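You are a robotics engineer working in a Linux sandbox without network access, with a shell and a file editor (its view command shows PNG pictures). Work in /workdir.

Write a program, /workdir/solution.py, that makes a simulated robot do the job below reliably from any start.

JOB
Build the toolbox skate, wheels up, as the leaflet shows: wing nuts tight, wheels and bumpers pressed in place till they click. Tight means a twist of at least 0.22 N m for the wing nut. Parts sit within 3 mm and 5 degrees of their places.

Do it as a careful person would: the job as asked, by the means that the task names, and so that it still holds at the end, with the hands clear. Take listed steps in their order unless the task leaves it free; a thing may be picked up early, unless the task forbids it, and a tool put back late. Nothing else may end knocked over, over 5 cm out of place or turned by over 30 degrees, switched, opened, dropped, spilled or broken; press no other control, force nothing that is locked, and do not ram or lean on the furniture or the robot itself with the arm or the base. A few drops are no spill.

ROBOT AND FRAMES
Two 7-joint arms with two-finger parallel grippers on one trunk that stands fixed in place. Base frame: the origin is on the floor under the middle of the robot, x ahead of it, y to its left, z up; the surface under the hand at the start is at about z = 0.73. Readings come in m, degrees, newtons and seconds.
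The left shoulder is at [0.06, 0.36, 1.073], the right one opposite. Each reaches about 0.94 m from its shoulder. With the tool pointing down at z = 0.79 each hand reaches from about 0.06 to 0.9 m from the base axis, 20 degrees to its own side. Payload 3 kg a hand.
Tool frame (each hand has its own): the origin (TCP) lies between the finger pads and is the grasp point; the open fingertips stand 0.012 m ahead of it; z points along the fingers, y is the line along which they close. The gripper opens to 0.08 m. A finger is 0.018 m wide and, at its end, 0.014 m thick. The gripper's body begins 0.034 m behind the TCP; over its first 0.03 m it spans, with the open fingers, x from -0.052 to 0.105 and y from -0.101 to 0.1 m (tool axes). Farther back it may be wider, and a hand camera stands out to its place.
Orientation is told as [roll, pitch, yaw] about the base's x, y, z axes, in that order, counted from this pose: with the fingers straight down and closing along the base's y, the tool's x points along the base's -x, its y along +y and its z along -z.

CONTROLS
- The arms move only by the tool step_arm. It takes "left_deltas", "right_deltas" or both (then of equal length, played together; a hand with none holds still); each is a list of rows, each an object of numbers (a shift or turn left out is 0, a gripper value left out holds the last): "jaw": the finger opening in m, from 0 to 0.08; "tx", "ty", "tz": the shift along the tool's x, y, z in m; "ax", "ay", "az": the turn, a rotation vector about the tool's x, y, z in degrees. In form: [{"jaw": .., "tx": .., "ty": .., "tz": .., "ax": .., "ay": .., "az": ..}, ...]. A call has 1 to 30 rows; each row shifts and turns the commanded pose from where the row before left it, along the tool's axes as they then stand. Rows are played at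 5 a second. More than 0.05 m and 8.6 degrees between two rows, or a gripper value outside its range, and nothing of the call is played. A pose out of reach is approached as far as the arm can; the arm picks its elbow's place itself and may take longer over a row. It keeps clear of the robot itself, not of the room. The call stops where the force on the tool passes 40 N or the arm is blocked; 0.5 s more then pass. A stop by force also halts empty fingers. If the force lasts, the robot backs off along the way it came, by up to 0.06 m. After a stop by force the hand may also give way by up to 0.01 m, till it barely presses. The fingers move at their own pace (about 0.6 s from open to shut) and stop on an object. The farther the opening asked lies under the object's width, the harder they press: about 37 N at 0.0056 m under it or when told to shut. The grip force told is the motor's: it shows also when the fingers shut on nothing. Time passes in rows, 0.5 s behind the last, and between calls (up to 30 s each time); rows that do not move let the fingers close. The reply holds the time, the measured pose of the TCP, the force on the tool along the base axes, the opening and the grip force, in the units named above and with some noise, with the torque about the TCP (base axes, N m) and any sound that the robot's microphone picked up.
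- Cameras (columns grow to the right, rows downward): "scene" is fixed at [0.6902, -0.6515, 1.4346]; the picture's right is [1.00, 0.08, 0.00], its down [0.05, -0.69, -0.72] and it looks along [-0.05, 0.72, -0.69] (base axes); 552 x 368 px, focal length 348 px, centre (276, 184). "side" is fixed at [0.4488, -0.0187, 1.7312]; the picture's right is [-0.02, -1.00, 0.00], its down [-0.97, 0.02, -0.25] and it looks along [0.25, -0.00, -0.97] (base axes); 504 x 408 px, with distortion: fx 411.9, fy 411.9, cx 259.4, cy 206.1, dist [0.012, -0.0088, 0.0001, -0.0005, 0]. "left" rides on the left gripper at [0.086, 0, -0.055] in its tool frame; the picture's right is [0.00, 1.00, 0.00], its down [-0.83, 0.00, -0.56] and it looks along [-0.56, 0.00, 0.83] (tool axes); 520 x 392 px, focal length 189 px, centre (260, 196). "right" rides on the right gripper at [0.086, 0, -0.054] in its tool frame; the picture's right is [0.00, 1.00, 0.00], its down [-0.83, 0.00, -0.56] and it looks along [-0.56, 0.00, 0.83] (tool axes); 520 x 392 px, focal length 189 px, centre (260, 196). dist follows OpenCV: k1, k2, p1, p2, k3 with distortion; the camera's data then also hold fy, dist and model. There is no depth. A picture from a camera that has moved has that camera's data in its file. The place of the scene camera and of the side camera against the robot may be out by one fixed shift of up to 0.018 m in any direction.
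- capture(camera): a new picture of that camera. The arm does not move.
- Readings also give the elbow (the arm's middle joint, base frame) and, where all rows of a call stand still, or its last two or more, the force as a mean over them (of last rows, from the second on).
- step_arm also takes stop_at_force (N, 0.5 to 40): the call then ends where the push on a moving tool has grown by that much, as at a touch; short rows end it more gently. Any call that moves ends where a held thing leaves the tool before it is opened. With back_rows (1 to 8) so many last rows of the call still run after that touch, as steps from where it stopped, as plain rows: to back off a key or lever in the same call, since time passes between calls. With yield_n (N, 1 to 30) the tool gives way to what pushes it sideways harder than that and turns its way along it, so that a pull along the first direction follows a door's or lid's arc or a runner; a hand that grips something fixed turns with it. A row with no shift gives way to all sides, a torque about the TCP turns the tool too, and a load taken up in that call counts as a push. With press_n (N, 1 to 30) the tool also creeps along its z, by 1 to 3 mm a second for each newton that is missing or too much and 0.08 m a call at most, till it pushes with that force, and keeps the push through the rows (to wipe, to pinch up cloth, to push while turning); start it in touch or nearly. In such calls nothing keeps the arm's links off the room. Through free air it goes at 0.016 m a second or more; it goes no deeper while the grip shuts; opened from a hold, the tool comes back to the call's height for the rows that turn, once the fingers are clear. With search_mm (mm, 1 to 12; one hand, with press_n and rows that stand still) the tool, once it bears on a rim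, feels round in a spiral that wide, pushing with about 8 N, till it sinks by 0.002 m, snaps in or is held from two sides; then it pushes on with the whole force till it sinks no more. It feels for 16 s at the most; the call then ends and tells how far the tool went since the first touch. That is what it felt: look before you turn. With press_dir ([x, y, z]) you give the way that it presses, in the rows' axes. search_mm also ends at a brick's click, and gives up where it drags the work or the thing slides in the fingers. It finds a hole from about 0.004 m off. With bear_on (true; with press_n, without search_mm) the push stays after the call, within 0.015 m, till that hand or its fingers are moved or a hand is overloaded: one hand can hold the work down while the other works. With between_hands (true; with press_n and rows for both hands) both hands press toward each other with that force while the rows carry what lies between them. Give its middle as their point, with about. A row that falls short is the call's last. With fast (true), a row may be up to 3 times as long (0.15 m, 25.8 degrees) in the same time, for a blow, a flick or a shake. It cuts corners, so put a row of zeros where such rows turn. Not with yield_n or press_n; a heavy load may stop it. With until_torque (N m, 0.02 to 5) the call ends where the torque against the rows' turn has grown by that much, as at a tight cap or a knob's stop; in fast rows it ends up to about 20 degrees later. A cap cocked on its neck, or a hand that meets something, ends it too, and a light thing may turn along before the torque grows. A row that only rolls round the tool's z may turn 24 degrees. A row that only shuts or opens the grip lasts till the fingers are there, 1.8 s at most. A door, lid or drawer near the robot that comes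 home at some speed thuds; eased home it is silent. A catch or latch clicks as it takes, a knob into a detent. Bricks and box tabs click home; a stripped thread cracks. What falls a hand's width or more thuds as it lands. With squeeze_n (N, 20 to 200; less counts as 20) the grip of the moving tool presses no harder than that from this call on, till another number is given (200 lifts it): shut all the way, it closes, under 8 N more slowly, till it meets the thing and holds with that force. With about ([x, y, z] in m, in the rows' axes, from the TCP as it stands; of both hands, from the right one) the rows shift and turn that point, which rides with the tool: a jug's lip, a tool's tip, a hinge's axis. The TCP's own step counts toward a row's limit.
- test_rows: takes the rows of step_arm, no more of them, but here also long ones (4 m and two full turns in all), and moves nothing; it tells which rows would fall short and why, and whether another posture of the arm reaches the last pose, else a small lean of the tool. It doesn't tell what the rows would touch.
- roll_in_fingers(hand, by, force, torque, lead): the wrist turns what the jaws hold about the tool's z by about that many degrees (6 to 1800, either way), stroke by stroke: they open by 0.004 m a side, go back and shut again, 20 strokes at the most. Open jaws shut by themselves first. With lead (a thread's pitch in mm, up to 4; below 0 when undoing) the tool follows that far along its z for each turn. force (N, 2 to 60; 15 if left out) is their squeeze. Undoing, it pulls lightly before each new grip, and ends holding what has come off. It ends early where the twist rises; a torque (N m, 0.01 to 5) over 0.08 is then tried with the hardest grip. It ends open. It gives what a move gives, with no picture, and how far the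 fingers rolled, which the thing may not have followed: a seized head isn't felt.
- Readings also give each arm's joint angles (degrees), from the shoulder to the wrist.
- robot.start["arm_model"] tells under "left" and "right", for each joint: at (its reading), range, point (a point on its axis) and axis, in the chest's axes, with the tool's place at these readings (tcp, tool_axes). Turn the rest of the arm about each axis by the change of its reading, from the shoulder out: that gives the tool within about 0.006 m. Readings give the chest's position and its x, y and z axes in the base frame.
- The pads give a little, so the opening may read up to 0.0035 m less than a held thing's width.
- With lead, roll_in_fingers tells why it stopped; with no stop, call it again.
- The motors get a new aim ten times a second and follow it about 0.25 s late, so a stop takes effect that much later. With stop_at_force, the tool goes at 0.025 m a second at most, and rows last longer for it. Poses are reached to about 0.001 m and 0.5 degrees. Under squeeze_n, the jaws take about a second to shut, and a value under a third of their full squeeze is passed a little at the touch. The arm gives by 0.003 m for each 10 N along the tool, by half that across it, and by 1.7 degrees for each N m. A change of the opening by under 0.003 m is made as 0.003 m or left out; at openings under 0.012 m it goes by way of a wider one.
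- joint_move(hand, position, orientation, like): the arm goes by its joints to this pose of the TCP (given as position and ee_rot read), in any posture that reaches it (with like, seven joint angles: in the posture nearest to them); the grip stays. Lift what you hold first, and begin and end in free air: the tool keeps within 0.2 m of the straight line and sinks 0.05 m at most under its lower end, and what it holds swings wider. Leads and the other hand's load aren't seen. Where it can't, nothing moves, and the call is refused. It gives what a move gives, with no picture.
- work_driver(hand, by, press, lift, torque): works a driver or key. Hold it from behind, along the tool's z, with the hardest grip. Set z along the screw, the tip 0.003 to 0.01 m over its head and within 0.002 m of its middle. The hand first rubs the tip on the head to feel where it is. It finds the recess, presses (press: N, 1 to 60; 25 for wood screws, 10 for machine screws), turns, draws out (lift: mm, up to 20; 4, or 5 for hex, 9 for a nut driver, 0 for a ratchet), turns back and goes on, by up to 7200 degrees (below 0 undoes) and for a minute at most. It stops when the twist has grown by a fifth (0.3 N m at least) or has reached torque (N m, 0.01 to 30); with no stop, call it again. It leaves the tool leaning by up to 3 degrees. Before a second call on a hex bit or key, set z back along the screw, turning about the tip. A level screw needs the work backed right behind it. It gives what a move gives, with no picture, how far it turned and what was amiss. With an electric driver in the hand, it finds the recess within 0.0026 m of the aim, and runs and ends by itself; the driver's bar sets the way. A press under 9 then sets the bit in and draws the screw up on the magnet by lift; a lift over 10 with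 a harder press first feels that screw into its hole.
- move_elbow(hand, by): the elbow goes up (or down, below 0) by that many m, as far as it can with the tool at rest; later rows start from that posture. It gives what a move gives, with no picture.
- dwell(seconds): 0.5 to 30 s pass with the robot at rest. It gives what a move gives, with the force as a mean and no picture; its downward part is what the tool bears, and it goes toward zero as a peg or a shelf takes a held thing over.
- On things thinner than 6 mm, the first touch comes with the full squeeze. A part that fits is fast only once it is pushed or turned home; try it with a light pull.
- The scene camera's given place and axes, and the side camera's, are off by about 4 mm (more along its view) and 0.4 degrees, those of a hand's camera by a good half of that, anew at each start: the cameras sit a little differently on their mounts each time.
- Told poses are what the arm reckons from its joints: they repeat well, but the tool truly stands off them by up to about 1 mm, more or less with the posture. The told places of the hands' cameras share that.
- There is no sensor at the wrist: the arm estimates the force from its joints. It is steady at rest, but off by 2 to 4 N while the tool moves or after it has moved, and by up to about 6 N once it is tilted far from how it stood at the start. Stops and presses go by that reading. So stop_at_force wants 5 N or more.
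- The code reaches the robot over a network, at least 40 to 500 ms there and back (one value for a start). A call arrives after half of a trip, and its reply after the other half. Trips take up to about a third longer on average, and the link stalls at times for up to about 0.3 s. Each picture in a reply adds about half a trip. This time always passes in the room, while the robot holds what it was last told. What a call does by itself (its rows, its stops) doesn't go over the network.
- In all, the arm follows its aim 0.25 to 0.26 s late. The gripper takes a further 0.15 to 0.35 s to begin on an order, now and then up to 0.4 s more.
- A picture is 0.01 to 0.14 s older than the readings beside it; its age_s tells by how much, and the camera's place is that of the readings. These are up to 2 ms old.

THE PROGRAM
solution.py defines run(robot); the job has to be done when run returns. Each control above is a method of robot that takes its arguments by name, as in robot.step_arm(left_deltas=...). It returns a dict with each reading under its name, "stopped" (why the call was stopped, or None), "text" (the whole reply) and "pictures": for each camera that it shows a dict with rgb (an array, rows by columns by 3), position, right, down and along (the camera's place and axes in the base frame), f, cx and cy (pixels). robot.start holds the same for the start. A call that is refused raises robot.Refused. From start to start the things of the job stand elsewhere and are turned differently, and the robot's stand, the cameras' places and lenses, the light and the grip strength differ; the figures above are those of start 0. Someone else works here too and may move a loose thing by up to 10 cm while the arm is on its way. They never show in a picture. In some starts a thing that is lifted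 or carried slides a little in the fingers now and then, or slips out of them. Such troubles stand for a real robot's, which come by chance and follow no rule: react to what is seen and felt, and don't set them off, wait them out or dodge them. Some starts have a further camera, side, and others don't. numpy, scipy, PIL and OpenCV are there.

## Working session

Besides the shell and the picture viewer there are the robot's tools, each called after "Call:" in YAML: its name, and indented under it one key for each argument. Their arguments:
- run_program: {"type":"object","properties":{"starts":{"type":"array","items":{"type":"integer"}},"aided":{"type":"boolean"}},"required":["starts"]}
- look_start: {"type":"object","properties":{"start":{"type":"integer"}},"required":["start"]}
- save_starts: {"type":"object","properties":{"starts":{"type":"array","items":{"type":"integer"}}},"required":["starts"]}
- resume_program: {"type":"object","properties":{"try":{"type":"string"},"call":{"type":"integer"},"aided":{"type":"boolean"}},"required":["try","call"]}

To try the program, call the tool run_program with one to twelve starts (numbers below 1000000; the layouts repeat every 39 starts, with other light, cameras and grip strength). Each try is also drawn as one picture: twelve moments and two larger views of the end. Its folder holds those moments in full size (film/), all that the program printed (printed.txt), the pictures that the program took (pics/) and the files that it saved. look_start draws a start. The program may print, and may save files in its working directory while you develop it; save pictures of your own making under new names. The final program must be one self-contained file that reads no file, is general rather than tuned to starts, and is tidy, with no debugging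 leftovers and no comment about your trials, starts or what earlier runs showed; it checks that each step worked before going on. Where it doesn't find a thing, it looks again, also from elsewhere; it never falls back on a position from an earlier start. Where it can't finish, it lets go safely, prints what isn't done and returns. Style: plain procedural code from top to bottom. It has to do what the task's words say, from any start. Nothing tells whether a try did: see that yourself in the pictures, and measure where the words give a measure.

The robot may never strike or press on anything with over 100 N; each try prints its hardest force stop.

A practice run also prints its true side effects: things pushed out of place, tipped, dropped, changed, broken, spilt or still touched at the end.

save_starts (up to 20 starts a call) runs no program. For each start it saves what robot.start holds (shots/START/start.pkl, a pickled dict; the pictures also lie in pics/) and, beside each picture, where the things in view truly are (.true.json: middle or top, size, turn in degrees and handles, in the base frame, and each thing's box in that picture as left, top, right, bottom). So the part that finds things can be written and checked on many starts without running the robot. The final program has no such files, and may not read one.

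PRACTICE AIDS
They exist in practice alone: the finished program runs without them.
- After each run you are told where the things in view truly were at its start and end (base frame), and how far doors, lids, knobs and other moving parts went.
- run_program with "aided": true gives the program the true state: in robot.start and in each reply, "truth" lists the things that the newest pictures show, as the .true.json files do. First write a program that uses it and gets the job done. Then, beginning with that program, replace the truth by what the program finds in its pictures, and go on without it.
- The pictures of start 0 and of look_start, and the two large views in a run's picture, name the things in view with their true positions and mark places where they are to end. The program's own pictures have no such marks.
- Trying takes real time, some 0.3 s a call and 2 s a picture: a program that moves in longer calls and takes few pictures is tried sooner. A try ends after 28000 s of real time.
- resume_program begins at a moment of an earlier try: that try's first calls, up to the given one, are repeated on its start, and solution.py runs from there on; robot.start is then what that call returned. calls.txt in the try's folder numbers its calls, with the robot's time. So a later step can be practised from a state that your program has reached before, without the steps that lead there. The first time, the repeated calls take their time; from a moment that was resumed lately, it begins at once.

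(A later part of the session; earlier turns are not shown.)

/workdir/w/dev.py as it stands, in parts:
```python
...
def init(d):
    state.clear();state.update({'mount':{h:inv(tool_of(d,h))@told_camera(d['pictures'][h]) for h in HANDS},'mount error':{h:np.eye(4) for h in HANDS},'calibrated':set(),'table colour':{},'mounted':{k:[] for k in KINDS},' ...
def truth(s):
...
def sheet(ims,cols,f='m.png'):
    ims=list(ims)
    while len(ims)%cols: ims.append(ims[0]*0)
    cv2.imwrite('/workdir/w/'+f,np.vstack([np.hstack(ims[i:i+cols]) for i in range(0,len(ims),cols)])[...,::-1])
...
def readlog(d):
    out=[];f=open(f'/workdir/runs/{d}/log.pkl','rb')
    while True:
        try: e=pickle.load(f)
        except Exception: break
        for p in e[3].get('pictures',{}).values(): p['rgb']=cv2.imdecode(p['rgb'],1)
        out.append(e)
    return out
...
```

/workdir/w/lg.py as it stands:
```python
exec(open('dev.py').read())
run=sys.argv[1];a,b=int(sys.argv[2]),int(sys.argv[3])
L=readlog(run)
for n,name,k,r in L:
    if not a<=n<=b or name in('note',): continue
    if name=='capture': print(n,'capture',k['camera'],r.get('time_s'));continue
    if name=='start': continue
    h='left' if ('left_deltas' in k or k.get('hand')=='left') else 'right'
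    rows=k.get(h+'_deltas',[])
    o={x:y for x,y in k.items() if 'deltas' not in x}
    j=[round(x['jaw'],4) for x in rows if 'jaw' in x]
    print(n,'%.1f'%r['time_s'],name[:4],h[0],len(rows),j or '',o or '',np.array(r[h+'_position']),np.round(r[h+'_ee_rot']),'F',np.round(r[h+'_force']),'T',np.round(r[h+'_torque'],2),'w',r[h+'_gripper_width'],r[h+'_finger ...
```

```bash
cd /workdir/w; python3 lg.py 016_start126 211 238 | grep -v capture | cut -c1-210; cat > zoom.py <<'E'
exec(open('dev.py').read())
ims=[]
for a in sys.argv[1:]:
    d,ns=a.split(':');L=readlog(d)
    for n in map(int,ns.split(',')):
        e=[e for e in L if e[0]==n and e[1]=='capture'][0];im=e[3]['pictures'][e[2]['camera']]['rgb'][170:320,173:347].copy()
        im=cv2.resize(im,None,fx=3,fy=3,interpolation=cv2.INTER_CUBIC);im=(255*(im/255.)**0.7).astype(np.uint8);cv2.putText(im,d[4:]+':%d'%n,(5,18),0,.55,(255,0,0),2);ims.append(im)
sheet(ims,min(3,len(ims)))
E
python3 zoom.py 016_start126:213,222,231,240,258,268; grep -n "def failures_at" -A6 ../src/*.py
```

```text
211 649.6 step l 1 [0.0]  [ 0.4092 -0.1193  0.7446] [  0.   0. -45.] F [ 2. -0.  0.] T [0.14 0.16 0.19] w 0.0163 24.9 J   
212 653.2 step l 14   [0.5537 0.0457 0.7771] [-0. -0. 15.] F [2. 0. 1.] T [0.13 0.05 0.03] w 0.0163 24.8 J   
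214 654.8 step l 1   [0.5526 0.0458 0.7709] [ 0.  0. 15.] F [ 1. -0.  0.] T [0.26 0.15 0.12] w 0.0163 25.2 J   
215 655.8 step l 1   [0.5525 0.0462 0.7696] [-0. -0. 15.] F [ 2. -0.  1.] T [0.21 0.14 0.07] w 0.0163 24.4 J   
216 658.2 step l 9  {'stop_at_force': 6} [0.5521 0.0464 0.7658] [-0. -0. 15.] F [-0.  0. -0.] T [ 0.19 -0.01  0.06] w 0.0151 25.4 J  stopped in row 8 (left hand): the force on the tool changed by as much as was
217 663.6 step l 23  {'press_n': 6} [0.5544 0.0484 0.7659] [   0.   -0. -165.] F [-2. -2.  5.] T [ 0.24  0.02 -0.01] w 0.0151 24.6 J   
218 665.4 step l 5   [0.5545 0.0485 0.7715] [   0.   -0. -165.] F [ 0. -0.  0.] T [ 0.1   0.06 -0.12] w 0.0151 25.3 J   
219 668.1 step l 9   [0.5548 0.0488 0.7861] [ 0.  0. 15.] F [1. 1. 0.] T [ 0.07  0.17 -0.04] w 0.0151 25.2 J   
220 669.1 step l 1   [0.5523 0.0463 0.7866] [ 0.  0. 16.] F [ 1. -0. -2.] T [ 0.27  0.12 -0.04] w 0.0151 25.3 J   
221 670.1 step l 1   [0.5523 0.045  0.7775] [ 0.  0. 15.] F [1. 1. 0.] T [0.03 0.04 0.08] w 0.0151 25.3 J   
223 671.7 step l 1   [0.5518 0.0463 0.7704] [ 0.  0. 15.] F [1. 1. 1.] T [-0.02  0.04  0.07] w 0.0151 24.9 J   
224 672.7 step l 1   [0.5523 0.0474 0.7704] [-0. -0. 16.] F [1. 0. 1.] T [ 0.12 -0.04  0.03] w 0.0151 24.5 J   
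225 675.2 step l 10  {'stop_at_force': 6} [0.5526 0.0471 0.7657] [ 0.  0. 15.] F [ 2. -0.  1.] T [0.16 0.17 0.15] w 0.0151 24.6 J  stopped in row 9 (left hand): the force on the tool changed by as much as was a
226 680.6 step l 23  {'press_n': 6} [0.5544 0.0481 0.7661] [   0.    0. -165.] F [ 1. -1.  7.] T [-0.05  0.14  0.08] w 0.0151 24.6 J   
227 682.4 step l 5   [0.5544 0.0498 0.7713] [   0.    0. -165.] F [ 0. -0.  0.] T [ 0.22  0.07 -0.01] w 0.0151 24.3 J   
228 685.0 step l 9   [0.555  0.0498 0.7866] [ 0. -0. 14.] F [-1.  0. -1.] T [ 0.15 -0.16  0.16] w 0.0151 24.8 J   
229 686.0 step l 1   [0.5517 0.047  0.7856] [ 0. -0. 16.] F [ 1. -0.  1.] T [0.29 0.02 0.01] w 0.0151 25.1 J   
230 687.0 step l 1   [0.5522 0.044  0.7777] [-0.  0. 15.] F [ 2. -0.  1.] T [0.29 0.14 0.1 ] w 0.0151 24.8 J   
232 688.6 step l 1   [0.552  0.0469 0.7704] [ 0. -0. 15.] F [ 0. -1.  0.] T [0.23 0.09 0.11] w 0.0151 25.2 J   
233 691.1 step l 10  {'stop_at_force': 6} [0.552  0.0472 0.7658] [ 0. -0. 15.] F [ 0. -0.  1.] T [0.13 0.06 0.17] w 0.0151 24.8 J  stopped in row 9 (left hand): the force on the tool changed by as much as was a
234 697.3 step l 1  {'press_n': 8, 'search_mm': 3, 'press_dir': [0.0034906514152238544, -0.001745317732760636, 0.9999923845803574]} [0.5557 0.0494 0.7565] [ 0. -0. 15.] F [ 0. -0.  2.] T [0.2  0.03 0.13] w 0.01
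235 702.7 step l 23  {'press_n': 6} [0.5547 0.0473 0.7561] [   0.   -0. -165.] F [-8. -6.  8.] T [-0.01  0.19  0.01] w 0.0151 24.9 J   
236 704.5 step l 5   [0.5544 0.0495 0.7582] [   0.   -0. -165.] F [-7. -5. -4.] T [ 0.1   0.07 -0.05] w 0.0151 24.9 J   
237 707.2 step l 9   [0.5586 0.0519 0.7758] [-0.  0. 15.] F [ 1. -0.  0.] T [0.13 0.08 0.07] w 0.0151 24.7 J   
238 708.4 step l 2   [0.5521 0.0468 0.7864] [-0.  0. 15.] F [1. 2. 1.] T [ 0.04  0.1  -0.09] w 0.0151 25.2 J   
../src/c_find.py:257:def failures_at(part):
../src/c_find.py-258-    """The hands and grips that have failed on a part where it now lies."""
../src/c_find.py-259-    middle = middle_of(part["kind"], part["pose"])
../src/c_find.py-260-    return [way for kind, at, way in state["failures"] if kind == part["kind"] and norm(at - middle) < 0.025]
../src/c_find.py-261-
../src/c_find.py-262-
../src/c_find.py-263-def add_part(kind, score, pose):
```

View /workdir/w/m.png

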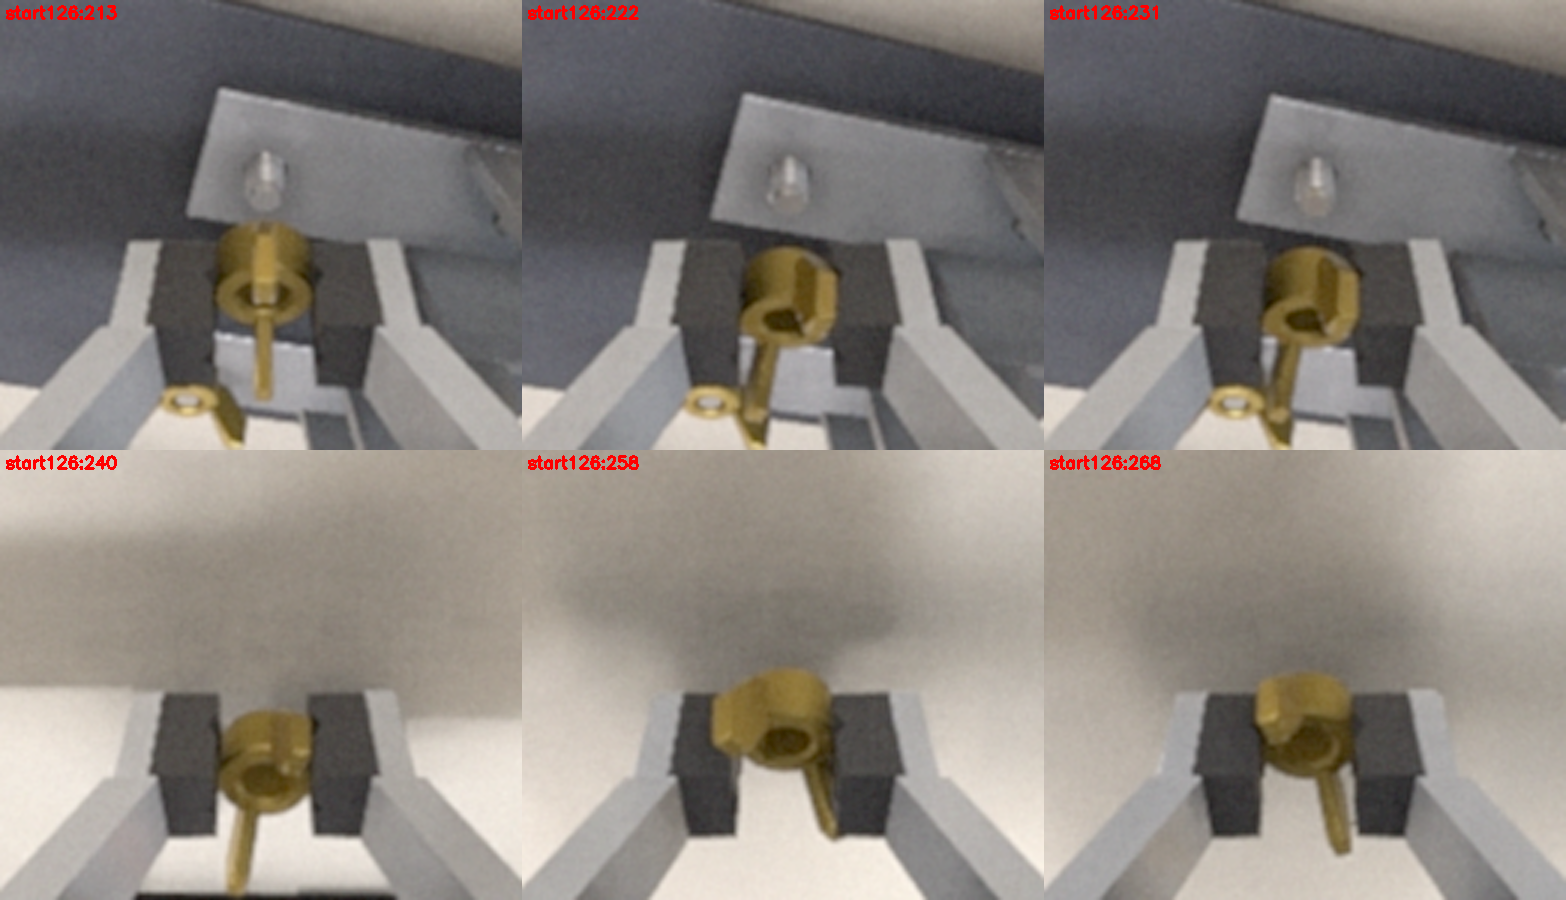

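```bash
cd /workdir; cat src/b_vision.py; cat w/t24.py
```

```text
# ---------------------------------------------------------------- pictures

def told_camera(picture):
    u, _, v = np.linalg.svd(np.array([picture["right"], picture["down"], picture["along"]]).T)
    pose = np.eye(4)
    pose[:3, :3], pose[:3, 3] = u @ v, picture["position"]
    return pose


def camera(view):
    return view["told"] @ state["mount error"][view["hand"]]


def to_pixels(view, points):
    """Points in the camera's frame as (column, row)."""
    return view["centre"] + view["f"] * points[..., :2] / np.maximum(points[..., 2:], 0.005)


def project(view, points):
    return to_pixels(view, apply(inv(camera(view)), points))


def pixel_values(image, pixels):
    """The image at these pixels; zero outside it."""
    columns = np.clip(np.rint(pixels[..., 0]), -1, image.shape[1]).astype(int)
    rows = np.clip(np.rint(pixels[..., 1]), -1, image.shape[0]).astype(int)
    inside = (columns >= 0) & (columns < image.shape[1]) & (rows >= 0) & (rows < image.shape[0])
    return image[rows * inside, columns * inside] * inside


def silhouette(view, solids, margin=0):
    """The pixels that convex solids (base frame) cover."""
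    mask = np.zeros(view["lab"].shape[:2], np.uint8)
    to_camera = inv(camera(view))
    for corners in solids:
        corners = apply(to_camera, corners)
        if corners[:, 2].min() > 0.01:
            outline = cv2.convexHull(np.rint(to_pixels(view, corners) * 8).astype(np.int32))
            cv2.fillConvexPoly(mask, outline, 1, shift=3)
    return cv2.dilate(mask, disc(margin)) > 0


def disc(radius):
    size = 2 * int(round(radius)) + 1
    return cv2.getStructuringElement(cv2.MORPH_ELLIPSE, (size, size))


def solids_at(kind, pose):
    return [apply(pose, corners) for corners in SHAPES[kind]["solids"]]


def make_view(picture, hand, opening):
    """Prepares a picture: its colours, how strong its edges are in 12 directions, and its unhidden part."""
    rgb = picture["rgb"].astype(np.float32)
    lab = cv2.GaussianBlur(cv2.cvtColor(rgb / 255, cv2.COLOR_RGB2Lab), (0, 0), 0.6)
    log = np.log(cv2.GaussianBlur(rgb, (0, 0), 0.8) + 4)
    across = cv2.Sobel(lab, cv2.CV_32F, 1, 0) / 4
    down = cv2.Sobel(lab, cv2.CV_32F, 0, 1) / 4
    grain = np.median(np.sqrt((across ** 2 + down ** 2).sum(2)))
    slopes = [norm(across * np.float32(np.cos(a)) + down * np.float32(np.sin(a)), axis=2)
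              for a in np.arange(12) * np.pi / 12]
    edges = [(255 * np.maximum(slopes[i] - slopes[i - 6], 0) / (slopes[i] + slopes[i - 6] + 3 * grain + 1)).astype(np.uint8)
             for i in range(12)]
    told = told_camera(picture)
    view = dict(hand=hand, told=told, tool=told @ inv(state["mount"][hand]), f=picture["f"], lab=lab, grain=grain,
                centre=np.array([picture["cx"], picture["cy"]]) - 0.5, edges=np.array(edges),
                warm=log[..., 0] - log[..., 2], red=log[..., 0] - log[..., 1], light=log.mean(2), opening=opening)
    mask_hand(view)
    return view


def mask_hand(view):
    palm = box((-21, 21), (-102, 102), (-34.5, -60)) * MM
    solids = [apply(view["tool"], corners) for corners in finger_solids(view["opening"]) + [palm]]
    view["clear"] = ~silhouette(view, solids, 2 if view["hand"] in state["calibrated"] else 12)
    view["clear"][:4] = view["clear"][:, :4] = view["clear"][:, -4:] = False


def add_colours(view):
    """Marks the pixels that have each kind's colour, judged against the table's own."""
    warm, red, deck_light = state["table colour"][view["hand"]]
    plain = (abs(view["warm"] - warm - 0.025) < 0.08) & (abs(view["red"] - red) < 0.06) & view["clear"]
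    small = cv2.resize(np.dstack([plain * (view["warm"] - warm), plain]), None, fx=0.125, fy=0.125,
                       interpolation=cv2.INTER_AREA)
    drift = cv2.resize(cv2.GaussianBlur(small, (0, 0), 5), plain.shape[::-1])
    warm = view["warm"] - warm - drift[..., 0] / (drift[..., 1] + 0.05)
    red = view["red"] - red
    orange = (warm > 0.45) & (red > 0.45)
    yellow = (red < 0.4) & (warm > 2.5 * red)
    steel = (warm < -0.08) & (warm > -0.5) & (abs(red + 0.03) < 0.12) & (view["light"] > deck_light + 0.2)
    view["colour"] = {"fork": steel, "wing nut": yellow & (warm > 0.28), "wheel": orange, "bumper": yellow & (warm > 0.5),
                      "tray": (warm > 0.25) & ~orange,
                      "table": (warm > -0.07) & (warm < 0.25) & (abs(red) < 0.12)}


def hiding(view, things):
    """A copy of the view without the pixels that these (kind, pose) cover."""
    solids = [corners for kind, pose in things for corners in solids_at(kind, pose)]
    return dict(view, clear=view["clear"] & ~silhouette(view, solids, 2))


# ---------------------------------------------------------------- fitting outlines

def visible_edges(kind, eye):
    """The edge samples of a shape that are seen from a point in its frame: points, directions, weights."""
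    samples = SHAPES[kind]["samples"]
    sight = eye - samples[:, :3]
    first, second = (sight * samples[:, 6:9]).sum(1) > 0, (sight * samples[:, 9:12]).sum(1) > 0
    samples = samples[(first != second) | (first & (samples[:, 12] > 0))]
    for planes in SHAPES[kind]["planes"]:
        depth = samples[:, :3] @ planes[:, :3].T + planes[:, 3] + 0.15 * MM
        rate = (eye - samples[:, :3]) @ planes[:, :3].T
        crossing = -depth / np.where(abs(rate) < 1e-12, 1e-12, rate)
        samples = samples[np.where(rate < 0, crossing, 0).max(1) >= np.where(rate >= 0, crossing, 1).min(1)]
    return samples[:, :3], samples[:, 3:6], samples[:, 13]


def outline(view, kind, pose):
    """The edges that the view should show: model points, pixels, normals in the picture, weights."""
    to_camera = inv(camera(view)) @ pose
    points, directions, weights = visible_edges(kind, inv(to_camera)[:3, 3])
    in_camera = apply(to_camera, points)
    pixels = to_pixels(view, in_camera)
    along = to_pixels(view, apply(to_camera, points + directions * 0.1 * MM)) - pixels
    weights = weights * np.minimum(norm(along, axis=1) * in_camera[:, 2] / (view["f"] * 0.1 * MM), 1)
    ahead = in_camera[:, 2] > 0.02
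    return points[ahead], pixels[ahead], unit(along[ahead, ::-1] * (-1, 1)), weights[ahead]


def direction_bins(normals):
    return np.rint(np.arctan2(normals[:, 1], normals[:, 0]) * 12 / np.pi).astype(int) % 12


def nearest_edges(view, pixels, normals, reach):
    """How far along each normal the picture's own edge lies, and how sure that is."""
    steps = np.arange(-reach - 1, reach + 1.01, 0.5)
    along = normals[:, ::-1] * (-1, 1)
    profile = 0
    for aside in (-0.8, 0, 0.8):
        at = (pixels[:, None] + steps[:, None] * normals[:, None] + aside * along[:, None]).astype(np.float32)
        profile = profile + cv2.remap(view["lab"], at[..., 0], at[..., 1], cv2.INTER_CUBIC,
                                      borderMode=cv2.BORDER_REPLICATE) / 3
    slope, steps = norm(profile[:, 2:] - profile[:, :-2], axis=2), steps[1:-1]
    peaks = (slope[:, 1:-1] >= slope[:, :-2]) & (slope[:, 1:-1] > slope[:, 2:])
    merit = peaks * np.sqrt(slope[:, 1:-1]) * np.exp(-0.5 * (steps[1:-1] / (0.6 * reach)) ** 2)
    best, each = merit.argmax(1) + 1, np.arange(len(merit))
    a, b, c = slope[each, best - 1], slope[each, best], slope[each, best + 1]
    offsets = steps[best] + 0.25 * (a - c) / np.minimum(a - 2 * b + c, -1e-6)
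    return offsets, peaks.any(1) * b ** 2 / (b ** 2 + (2 + view["grain"]) ** 2)


def fit(kind, start, views, spread, reaches=(4, 3, 2, 2, 1.5), axes=np.eye(4)):
    """Moves a shape till its edges meet those of the views.

    Spread tells how far it may be off: three shifts (mm) along and three turns (degrees) about the axes.
    With six more values the mount of the views' camera is corrected as well.
    """
    spread = np.maximum(spread, 0.01) * np.resize([MM] * 3 + [np.pi / 180] * 3, len(spread))
    pivot = shifted(axes, middle_of(kind, start) - axes[:3, 3])
    local = inv(pivot) @ start
    hand = views[0]["hand"]
    mount = state["mount error"][hand]
    x = np.zeros(len(spread))
    nudges = np.vstack([np.zeros(len(x)), np.eye(len(x)) * 1e-5])
    for reach in reaches:
        poses = np.array([pivot @ twist(x + nudge) @ local for nudge in nudges])
        mounts = np.array([inv(twist((x + nudge)[6:])) @ twist(x[6:]) if len(x) > 6 else np.eye(4) for nudge in nudges])
        rates, offsets, weights = [], [], []
        for view in views:
            points, pixels, normals, weight = outline(view, kind, poses[0])
            seen = pixel_values(view["clear"], pixels)
            if seen.any():
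                offset, sure = nearest_edges(view, pixels[seen], normals[seen], reach)
                moved = np.array([to_pixels(view, apply(m, points[seen])) for m in mounts @ inv(camera(view)) @ poses])
                rates.append(((moved[1:] - moved[0]) * normals[seen]).sum(2).T / 1e-5)
                offsets.append(offset)
                weights.append(weight[seen] * sure)
        if not rates:
            break
        rates, offsets, weights = np.vstack(rates), np.concatenate(offsets), np.concatenate(weights)
        change = np.zeros(len(x))
        for _ in range(6):
            weighted = rates.T * weights / (1 + ((offsets - rates @ change) * 3 / reach) ** 2) ** 2
            change = np.linalg.solve(weighted @ rates + np.diag(spread ** -2), weighted @ offsets - x / spread ** 2)
        x = x + change
        if len(x) > 6:
            state["mount error"][hand] = mount @ twist(x[6:])
    return pivot @ twist(x) @ local


def edge_support(view, kind, pose):
    """How well the view shows the shape's edges there (0 to 1), and the share of them that it can show."""
    _, pixels, normals, weights = outline(view, kind, pose)
    seen = pixel_values(view["clear"], pixels)
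    if not seen.any():
        return 0.0, 0.0
    pixels, normals = pixels[seen], normals[seen]
    offsets, _ = nearest_edges(view, pixels, normals, 2)
    at = np.clip(np.rint(pixels + offsets[:, None] * normals).astype(int), 0, np.array(view["clear"].shape[::-1]) - 1)
    strength = view["edges"][direction_bins(normals), at[:, 1], at[:, 0]]
    support = np.minimum(strength / 100, 1) / (1 + (offsets / 1.1) ** 4)
    return np.average(support, weights=weights[seen] + 1e-9), weights[seen].sum() / (weights.sum() + 1e-9)


def colour_support(view, kind, pose):
    """How well the shape's silhouette there agrees with a patch of the kind's colour (0 to 1)."""
    body = silhouette(view, solids_at(kind, pose))
    colour = view["colour"][kind]
    inner = body & view["clear"]
    if not inner.any():
        return 0.0
    near, far = (cv2.dilate(body.astype(np.uint8), disc(radius)) > 0 for radius in (2, 5))
    rim = far & ~near & view["clear"]
    filled = min(colour[inner].mean() / (0.48 if kind in ("wheel", "fork") else 0.75), 1)
    return filled * (1 - colour[rim].sum() / max(rim.sum(), 1))


def support(kind, pose, views, coloured=True):
    """How surely the views show the shape there (0 to 1); zero if they show too little of the place."""
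    total = weight = 0
    for view in views:
        edges, share = edge_support(view, kind, pose)
        if share > 0.25:
            total += share * edges * (np.sqrt(colour_support(view, kind, pose)) if coloured else 1)
            weight += share
    return total / weight if weight > 0.3 else 0.0


def match(kind, poses, views, radius, step, plane=np.eye(3)[:2]):
    """Slides each pose over a patch of a plane and gives its best place, the best matches first."""
    ticks = np.arange(-radius, radius + 1e-6, step) * MM
    shifts = np.array([(x, y) for x in ticks for y in ticks]) @ plane
    found = []
    for view in views:
        if "soft edges" not in view:
            soft = [cv2.GaussianBlur(cv2.dilate(np.minimum(edge, 150), disc(1)), (0, 0), 0.8) for edge in view["edges"]]
            view["soft edges"] = np.array(soft)
    for pose in poses:
        total, weight = np.zeros(len(shifts)), np.zeros(len(shifts))
        for view in views:
            points, _, normals, weights = outline(view, kind, pose)
            some = slice(0, None, 1 + len(points) // 120)
            to_camera = inv(camera(view))
            moved = apply(to_camera @ pose, points[some]) + (shifts @ to_camera[:3, :3].T)[:, None]
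            at = np.clip(np.rint(to_pixels(view, moved)), 0, np.array(view["clear"].shape[::-1]) - 1).astype(int)
            seen = view["clear"][at[..., 1], at[..., 0]]
            weights = weights[some] / (weights[some].sum() + 1e-9)
            total += (view["soft edges"][direction_bins(normals[some]), at[..., 1], at[..., 0]] * seen) @ weights
            weight += seen @ weights
        scores = total / (weight + 0.15 * len(views))
        found.append((scores.max(), shifted(pose, shifts[scores.argmax()])))
    return [pose for _, pose in sorted(found, key=lambda item: -item[0])]
__name__='x';exec(open('t21.py').read())
for kind in ('bumper','wing nut'):
  for d,n,num,v in cases(kind):
    if not d.startswith('014') or (kind!='bumper' and d[-2:] not in ('66','62')): continue
    c=GRIPS[kind][num];state['held']=dict(hand=v['hand'],kind=kind,width=c['width'],grip=c['held'],opening=.05)
    state['loose']=[p for p in state['loose']]
    note=lambda *w: print(d,n,num,w[1],'%.2f'%w[2],w[3].round(1),'%.2f'%w[4],w[5].round(1),'<<<' if w[4]>w[2]+.06 else '')
    measure_grip(v)
```

```bash
cd /workdir; cat src/c_find.py; sed -n 60,80p w/dev.py
```

```text
# ---------------------------------------------------------------- finding things

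SURE = 0.46
CELL = 2.5 * MM
GRID = np.stack(np.meshgrid(np.arange(0.05, 1.2, CELL), np.arange(-1.0, 1.0, CELL), indexing="ij"), -1)
CORNERS = [(1, 1), (1, -1), (-1, 1), (-1, -1)]

# The places on the deck, far ones first.
FORK_PLACES = [frame((41 * MM * i, 113 * MM * j, 0), yaw=90 * j) for i, j in CORNERS]
PLACES = {
    "fork": FORK_PLACES,
    "wing nut": [place @ frame((-58 * MM, 0, 3.5 * MM)) for place in FORK_PLACES],
    "wheel": [place @ frame((0, 0, 34.6 * MM), roll=90) for place in FORK_PLACES],
    "bumper": [frame((63 * MM * i, 158 * MM * j, 7 * MM)) for i, j in CORNERS],
}

# How a loose part may rest: its pose, and the turns about the vertical that make it look different.
RESTS = {
    "fork": [(resting("fork"), range(0, 360, 8))],
    "wing nut": [(resting("wing nut"), range(0, 180, 12))],
    "wheel": [(resting("wheel"), [0]), (resting("wheel", height=6), [0]),
              (resting("wheel", pitch=13), range(0, 360, 45)), (resting("wheel", pitch=26), range(0, 360, 30)),
              (resting("wheel", pitch=90), range(0, 180, 12)), (resting("wheel", pitch=90, height=5), range(0, 180, 12))],
    "bumper": [(resting("bumper"), [0])],
}

# The turns under which a part looks the same, and turns that cover all ways to lie.
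SPINS = np.array([frame(yaw=yaw) for yaw in range(0, 360, 15)])
ROUND = np.vstack([SPINS, frame(roll=180) @ SPINS])
SYMMETRIES = {"fork": SPINS[:1], "wing nut": SPINS[::12], "wheel": ROUND, "bumper": ROUND}
TUMBLES = np.vstack([frame(pitch=np.degrees(np.arccos(z)), yaw=137.5 * i) @ SPINS
                     for i, z in enumerate(np.linspace(1, -1, 150))])

# The size of a part's patch of colour (mm), and the kinds that have such a colour too.
PATCH = {"fork": 16, "wing nut": 6, "wheel": 16, "bumper": 9}
ALIKE = {"fork": ("fork", "wheel"), "wing nut": ("wing nut", "bumper"), "wheel": ("wheel",),
         "bumper": ("wing nut", "bumper")}


def from_above(views, images, height):
    """The mean of the views' images on a level plane, near views counting most, and where any shows it."""
    points = np.dstack([GRID, np.full(GRID.shape[:2], height)]).astype(np.float32)
    total = weight = 0
    for view, image in zip(views, images):
        in_camera = apply(inv(camera(view)).astype(np.float32), points)
        pixels = to_pixels(view, in_camera)
        share = pixel_values(view["clear"], pixels) * (in_camera[..., 2] > 0.03) / (in_camera ** 2).sum(2)
        total = total + share * pixel_values(image, pixels)
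        weight = weight + share
    return (total / np.maximum(weight, 1e-6)).astype(np.float32), weight > 0


def in_frame(pose):
    """The grid's cells as x and y along a level thing's own axes."""
    ahead = unit(pose[:2, 1] @ [[0, -1], [1, 0]])
    offset = GRID - pose[:2, 3]
    return offset @ ahead, offset @ (-ahead[1], ahead[0])


def smooth(image, radius):
    return cv2.GaussianBlur(image, (0, 0), radius * MM / CELL)


def peaks(image, count, apart, floor):
    image, found = image.copy(), []
    while len(found) < count and image.max() > floor:
        found.append(GRID[np.unravel_index(image.argmax(), image.shape)])
        image[norm(GRID - found[-1], axis=2) < apart * MM] = floor
    return found


def best_fit(kind, poses, views, radius, step, spread, tries=3, coloured=True):
    """The support and the pose of the best fit that starts from the best matches of these poses."""
    fits = [fit(kind, pose, views, spread) for pose in match(kind, poses, views, radius, step)[:tries]]
    return max(((support(kind, pose, views, coloured), pose) for pose in fits), key=lambda item: item[0])


def find_deck(views):
    """The deck is a dark oblong of its size with a brighter border all round."""
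    light, seen = from_above(views, [view["light"] - np.median(view["light"]) for view in views], DECK_TOP)
    dark = cv2.blur(light, (110, 40))
    sides = [np.roll(cv2.blur(light, (90, 8)), k * 42, 0) for k in (1, -1)]
    sides += [np.roll(cv2.blur(light, (8, 40)), k * 80, 1) for k in (1, -1)]
    contrast = (np.mean(sides, axis=0) + np.min(sides, axis=0) - 2 * dark) * seen
    best = (0, None)
    for x, y in peaks(contrast, 3, 120, 0.2):
        poses = [frame((x, y, DECK_TOP), yaw=yaw) for yaw in range(-30, 31, 3)]
        best = max(best, best_fit("deck", poses, views, 40, 4, (10, 10, 0, 0, 0, 3), 1, False), key=lambda item: item[0])
    return best[1] if best[0] > 0.3 else None


def learn_table_colour(views):
    """Notes the table's colour round the deck, and the deck's brightness, in this hand's camera."""
    x, y = in_frame(state["deck"])
    on_deck = (abs(x) < 0.07) & (abs(y) < 0.16)
    around = (abs(y) < 0.33) & (x < 0.1) & (x > -0.25) & ((abs(x) > 0.09) | (abs(y) > 0.185))
    colour = []
    for name, where in (("warm", around), ("red", around), ("light", on_deck)):
        image, seen = from_above(views, [view[name] for view in views], TABLE)
        colour.append(np.median(image[where & seen]))
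    state["table colour"][views[0]["hand"]] = colour


def map_table(views):
    """Notes which cells show bare table, and how far the table goes."""
    bare, _ = from_above(views, [view["colour"]["table"] for view in views], TABLE)
    bare = (bare > 0.4) & (abs(GRID - state["deck"][:2, 3] + (0.05, 0)) < (0.42, 0.75)).all(2)
    _, labels, sizes, _ = cv2.connectedComponentsWithStats(cv2.erode(bare.astype(np.uint8), disc(3)))
    cells = np.argwhere(labels == 1 + sizes[1:, cv2.CC_STAT_AREA].argmax())[:, ::-1].astype(np.int32)
    state["table"] = cv2.fillConvexPoly(np.zeros(bare.shape, np.uint8), cv2.convexHull(cells), 1) > 0
    state["bare"] = bare


def map_clutter():
    """Whatever lies on the table besides the things of the job."""
    state["clutter"] = np.zeros(GRID.shape[:2], bool)
    known = (make_room(things_about())["heights"] > TABLE + 1 * MM).astype(np.uint8)
    other = state["table"] & ~state["bare"] & (cv2.dilate(known, disc(12)) == 0)
    state["clutter"] = cv2.dilate(cv2.morphologyEx(other.astype(np.uint8), cv2.MORPH_OPEN, disc(1)), disc(2)) > 0


def calibrate(views):
    """Corrects the mount of a hand's camera by making its views of the deck agree."""
    for reaches in ((8, 6, 5, 4), (4, 3, 2, 2, 1.5)):
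        state["deck"] = fit("deck", state["deck"], views, (10, 10, 0.05, 0, 0, 2, 3, 3, 3, 0.4, 0.4, 0.4), reaches)
    state["calibrated"].add(views[0]["hand"])
    for view in views:
        mask_hand(view)


def find_tray(views):
    wood, _ = from_above(views, [view["colour"]["tray"] for view in views], TABLE + 8 * MM)
    wood[norm(GRID - state["deck"][:2, 3], axis=2) > 0.35] = 0
    best = (0, None)
    for x, y in peaks(cv2.blur(wood, (104, 26)), 1, 100, 0.2):
        poses = [frame((x, y, TABLE), yaw=yaw) for yaw in range(-30, 31, 2)]
        best = best_fit("tray", poses, views, 36, 3, (10, 10, 0, 0, 0, 3), 2, False)
    return best[1] if best[0] > 0.2 else None


def find_leaflet(views):
    """The leaflet leans back behind the deck, about square to it."""
    behind = state["deck"] @ frame((0.25, 0, -2 * MM))
    poses = [behind @ frame((x, y, 0), pitch=-60, yaw=yaw)
             for x in (-0.03, 0.03) for y in (-0.06, 0, 0.06) for yaw in np.arange(-6, 6.1, 1.5)]
    near = sorted(views, key=lambda view: -edge_support(view, "leaflet", behind @ frame(pitch=-60))[1])[:4]
    score, pose = best_fit("leaflet", poses, near, 30, 3, (10, 10, 0, 0, 1, 2), 6, False)
    return pose if score > 0.2 else None


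def behind_leaflet(view, point):
    if state["leaflet"] is None:
        return False
    eye, point = apply(inv(state["leaflet"]), np.array([camera(view)[:3, 3], point]))
    x, y, _ = eye + (point - eye) * eye[2] / (eye[2] - point[2] + 1e-9)
    return eye[2] * point[2] < 0 and -0.01 < x < 0.31 and abs(y) < 0.22


def nearest_views(views, point, count):
    """The views that show a point largest."""
    showing = [view for view in views if pixel_values(view["clear"], project(view, point))
               and apply(inv(camera(view)), point)[2] > 0.03 and not behind_leaflet(view, point)]
    return sorted(showing, key=lambda view: norm(camera(view)[:3, 3] - point))[:count]


def mounted_parts():
    return [(kind, state["deck"] @ PLACES[kind][i]) for kind in KINDS for i in state["mounted"][kind]]


def known_parts(without=None):
    return mounted_parts() + [(part["kind"], part["pose"]) for part in state["loose"] if part is not without]


def missing(kind):
    """How many parts of a kind are not accounted for."""
    held = state["held"] is not None and state["held"]["kind"] == kind
    return 4 - held - sum(other == kind for other, _ in known_parts())


def unexplained(kind, views):
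    """The views without the known parts that could be taken for this kind."""
    alike = [(other, pose) for other, pose in known_parts() if other in ALIKE[kind]]
    return [hiding(view, alike) for view in views]


def colour_spots(kind, views, count, around=None):
    """Points on the table where the views show a patch of the kind's colour and size, the clearest first."""
    height = middle_of(kind, RESTS[kind][0][0])[2] if kind != "fork" else TABLE + 8 * MM
    evidence = from_above(views, [view["colour"][kind] for view in views], height)[0] * state["table"]
    evidence = smooth(evidence, PATCH[kind]) - 0.8 * smooth(evidence, 2.2 * PATCH[kind])
    evidence[~state["table"] | (norm(GRID - state["deck"][:2, 3], axis=2) > 0.66)] = 0
    if state["leaflet"] is not None:
        x, y = in_frame(state["leaflet"])
        evidence[(x > 0) & (abs(y) < 0.21)] = 0
    if around is not None:
        evidence[norm(GRID - around[:2], axis=2) > 0.22] = 0
    return [np.r_[spot, height] for spot in peaks(evidence, count, 2.6 * PATCH[kind], 0.04)]


def over_deck(point, margin=0.02):
    return (abs(apply(inv(state["deck"]), point)[:2]) < np.add((0.075, 0.17), margin)).all()


def fit_resting(kind, views, spot):
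    """The support and the pose of a part that rests in a usual way near a spot."""
    near = nearest_views(views, spot, 3)
    if not near:
        return 0.0, None
    floor = (spot[0], spot[1], (DECK_TOP - TABLE) * over_deck(spot, 0))
    poses = [frame(floor, yaw=yaw) @ pose for pose, yaws in RESTS[kind] for yaw in yaws]
    radius, step, tries = {"fork": (27, 3, 3), "wing nut": (6, 1.5, 3), "wheel": (20, 2, 5), "bumper": (6, 2, 1)}[kind]
    spread = (6, 6, 3, 8, 8, 8) if kind == "wheel" else (6, 6, 0.3, 0.3, 0.3, 10)
    return best_fit(kind, poses, near, radius, step, spread, tries)


def colour_volume(kind, views, spot):
    """A cube of cells over a spot, with the share of the views that show the kind's colour at each."""
    ticks = np.arange(-48, 48) * 2 * MM
    cells = np.stack(np.meshgrid(spot[0] + ticks, spot[1] + ticks, TABLE + 0.04 + ticks, indexing="ij"), -1)
    volume = 0
    for view in views:
        colour = cv2.GaussianBlur(view["colour"][kind].astype(np.float32), (0, 0), 1.2)
        volume = volume + pixel_values(np.where(view["clear"], colour, 0.4), project(view, cells)) / len(views)
    return cells, (volume * (cells[..., 2] > TABLE - 2 * MM)).astype(np.float32)


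def fit_tumbled(kind, views, spot):
    """The support and the pose of a part that may lie in any way near a spot, from near views of several sides."""
    cells, volume = colour_volume(kind, views, spot)
    points = SHAPES[kind]["samples"][:, :3]
    points = points[norm(points[:, :2], axis=1) > 17 * MM] if kind == "wheel" else points
    points = points[np.linspace(0, len(points) - 1, 70).astype(int)]
    pivot, size = points.mean(0), np.ptp(points, axis=0).max()
    near = norm(cells[..., :2] - spot[:2], axis=3) < 0.4 * size + 0.012
    weights = np.maximum(volume * near - 0.75 * volume[near].max(), 0) + 1e-12
    centre = np.array([np.average(index, weights=weights) for index in np.indices(volume.shape)])
    ticks = np.arange(-8, 9, 2) if kind == "fork" else np.arange(-3, 4)
    shifts = np.rint(box(ticks, ticks, ticks[1:-1]) + centre).astype(int)
    strides = np.array(volume.strides) // volume.itemsize
    turns = TUMBLES[::24] if kind in ("wheel", "bumper") else TUMBLES
    found = []
    for turn in turns:
        offsets = np.rint(apply(turn, points - pivot) / (2 * MM)).astype(int)
        scores = volume.take(offsets @ strides + (shifts @ strides)[:, None], mode="clip").mean(1)
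        at = cells[0, 0, 0] + shifts[scores.argmax()] * 2 * MM
        found.append((scores.max(), shifted(turn @ frame(-pivot), at)))
    starts = []
    for _, pose in sorted(found, key=lambda item: -item[0])[:400]:
        if len(starts) < 14 and all(angle(pose @ SYMMETRIES[kind], other).min() > 22 for other in starts):
            starts.append(pose)
    fits = [fit(kind, pose, views, (5, 5, 5, 12, 12, 12), (8, 6, 4, 3, 2, 2, 1.5)) for pose in starts]
    return max(((support(kind, pose, views), pose) for pose in fits), key=lambda item: item[0])


def failures_at(part):
    """The hands and grips that have failed on a part where it now lies."""
    middle = middle_of(part["kind"], part["pose"])
    return [way for kind, at, way in state["failures"] if kind == part["kind"] and norm(at - middle) < 0.025]


def add_part(kind, score, pose):
    """Notes a loose part, unless there is a known one in its place or nothing there has ever let itself be taken."""
    part = dict(kind=kind, pose=pose, score=score)
    apart = [norm(middle_of(kind, pose) - middle_of(other, at)) - (0.025 if other == kind == "fork" else 0.014)
             for other, at in known_parts() if other in ALIKE[kind]]
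    if missing(kind) > 0 and min(apart, default=1) > 0 and len(failures_at(part)) < 8:
        state["loose"].append(part)
        state["clutter"] &= norm(GRID - middle_of(kind, pose)[:2], axis=2) > 0.03 + 2 * PATCH[kind] * MM


def list_parts(kind, views):
    """Notes the loose parts of a kind that the views show resting in a usual way."""
    views = unexplained(kind, views)
    found = [fit_resting(kind, views, spot) for spot in colour_spots(kind, views, 30 if kind == "wing nut" else 16)]
    for score, pose in sorted(found, key=lambda item: -item[0]):
        if score > 0.35:
            add_part(kind, score, pose)
    e=[e for e in L if e[0]==n and e[1]=='capture'][0];h=e[2]['camera'];r=[x for x in L if x[0]<n and 'left_position' in x[3]][-1][3]
    v=make_view(e[3]['pictures'][h],h,r[h+'_gripper_width']);v['rgb']=e[3]['pictures'][h]['rgb']
    if h in state['table colour']: add_colours(v)
    return v
def crop(v,things,point,half=60,sc=3,colour=None):
    im=draw(v,v['rgb'],things,sc) if things is not None else cv2.resize(v['rgb'],None,fx=sc,fy=sc,interpolation=cv2.INTER_CUBIC)
    if colour: im[cv2.Canny(cv2.resize(v['colour'][colour].astype(np.uint8)*255,None,fx=sc,fy=sc,interpolation=0),50,100)>0]=(255,0,0)
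    c=np.clip(project(v,np.array(point)),0,(519,391)).astype(int)*sc;im=cv2.copyMakeBorder(im,*[half*sc]*4,0)
    return im[c[1]:c[1]+2*half*sc,c[0]:c[0]+2*half*sc]
def saved_views(d):
    s=int(d.split('start')[1])%39;L=readlog(d);begin(FakeRobot(L[0][3]));st=pickle.load(open(f'st{s}.pkl','rb'));state.update(st);vs=[]
    for h in HANDS:
        vs.append(make_view(L[0][3]['pictures'][h],h,.08));vs[-1]['rgb']=L[0][3]['pictures'][h]['rgb'];add_colours(vs[-1])
    return vs+[view_at(L,e[0]) for e in L if e[1]=='capture' and e[0]<=21][:8],truth(s)
```

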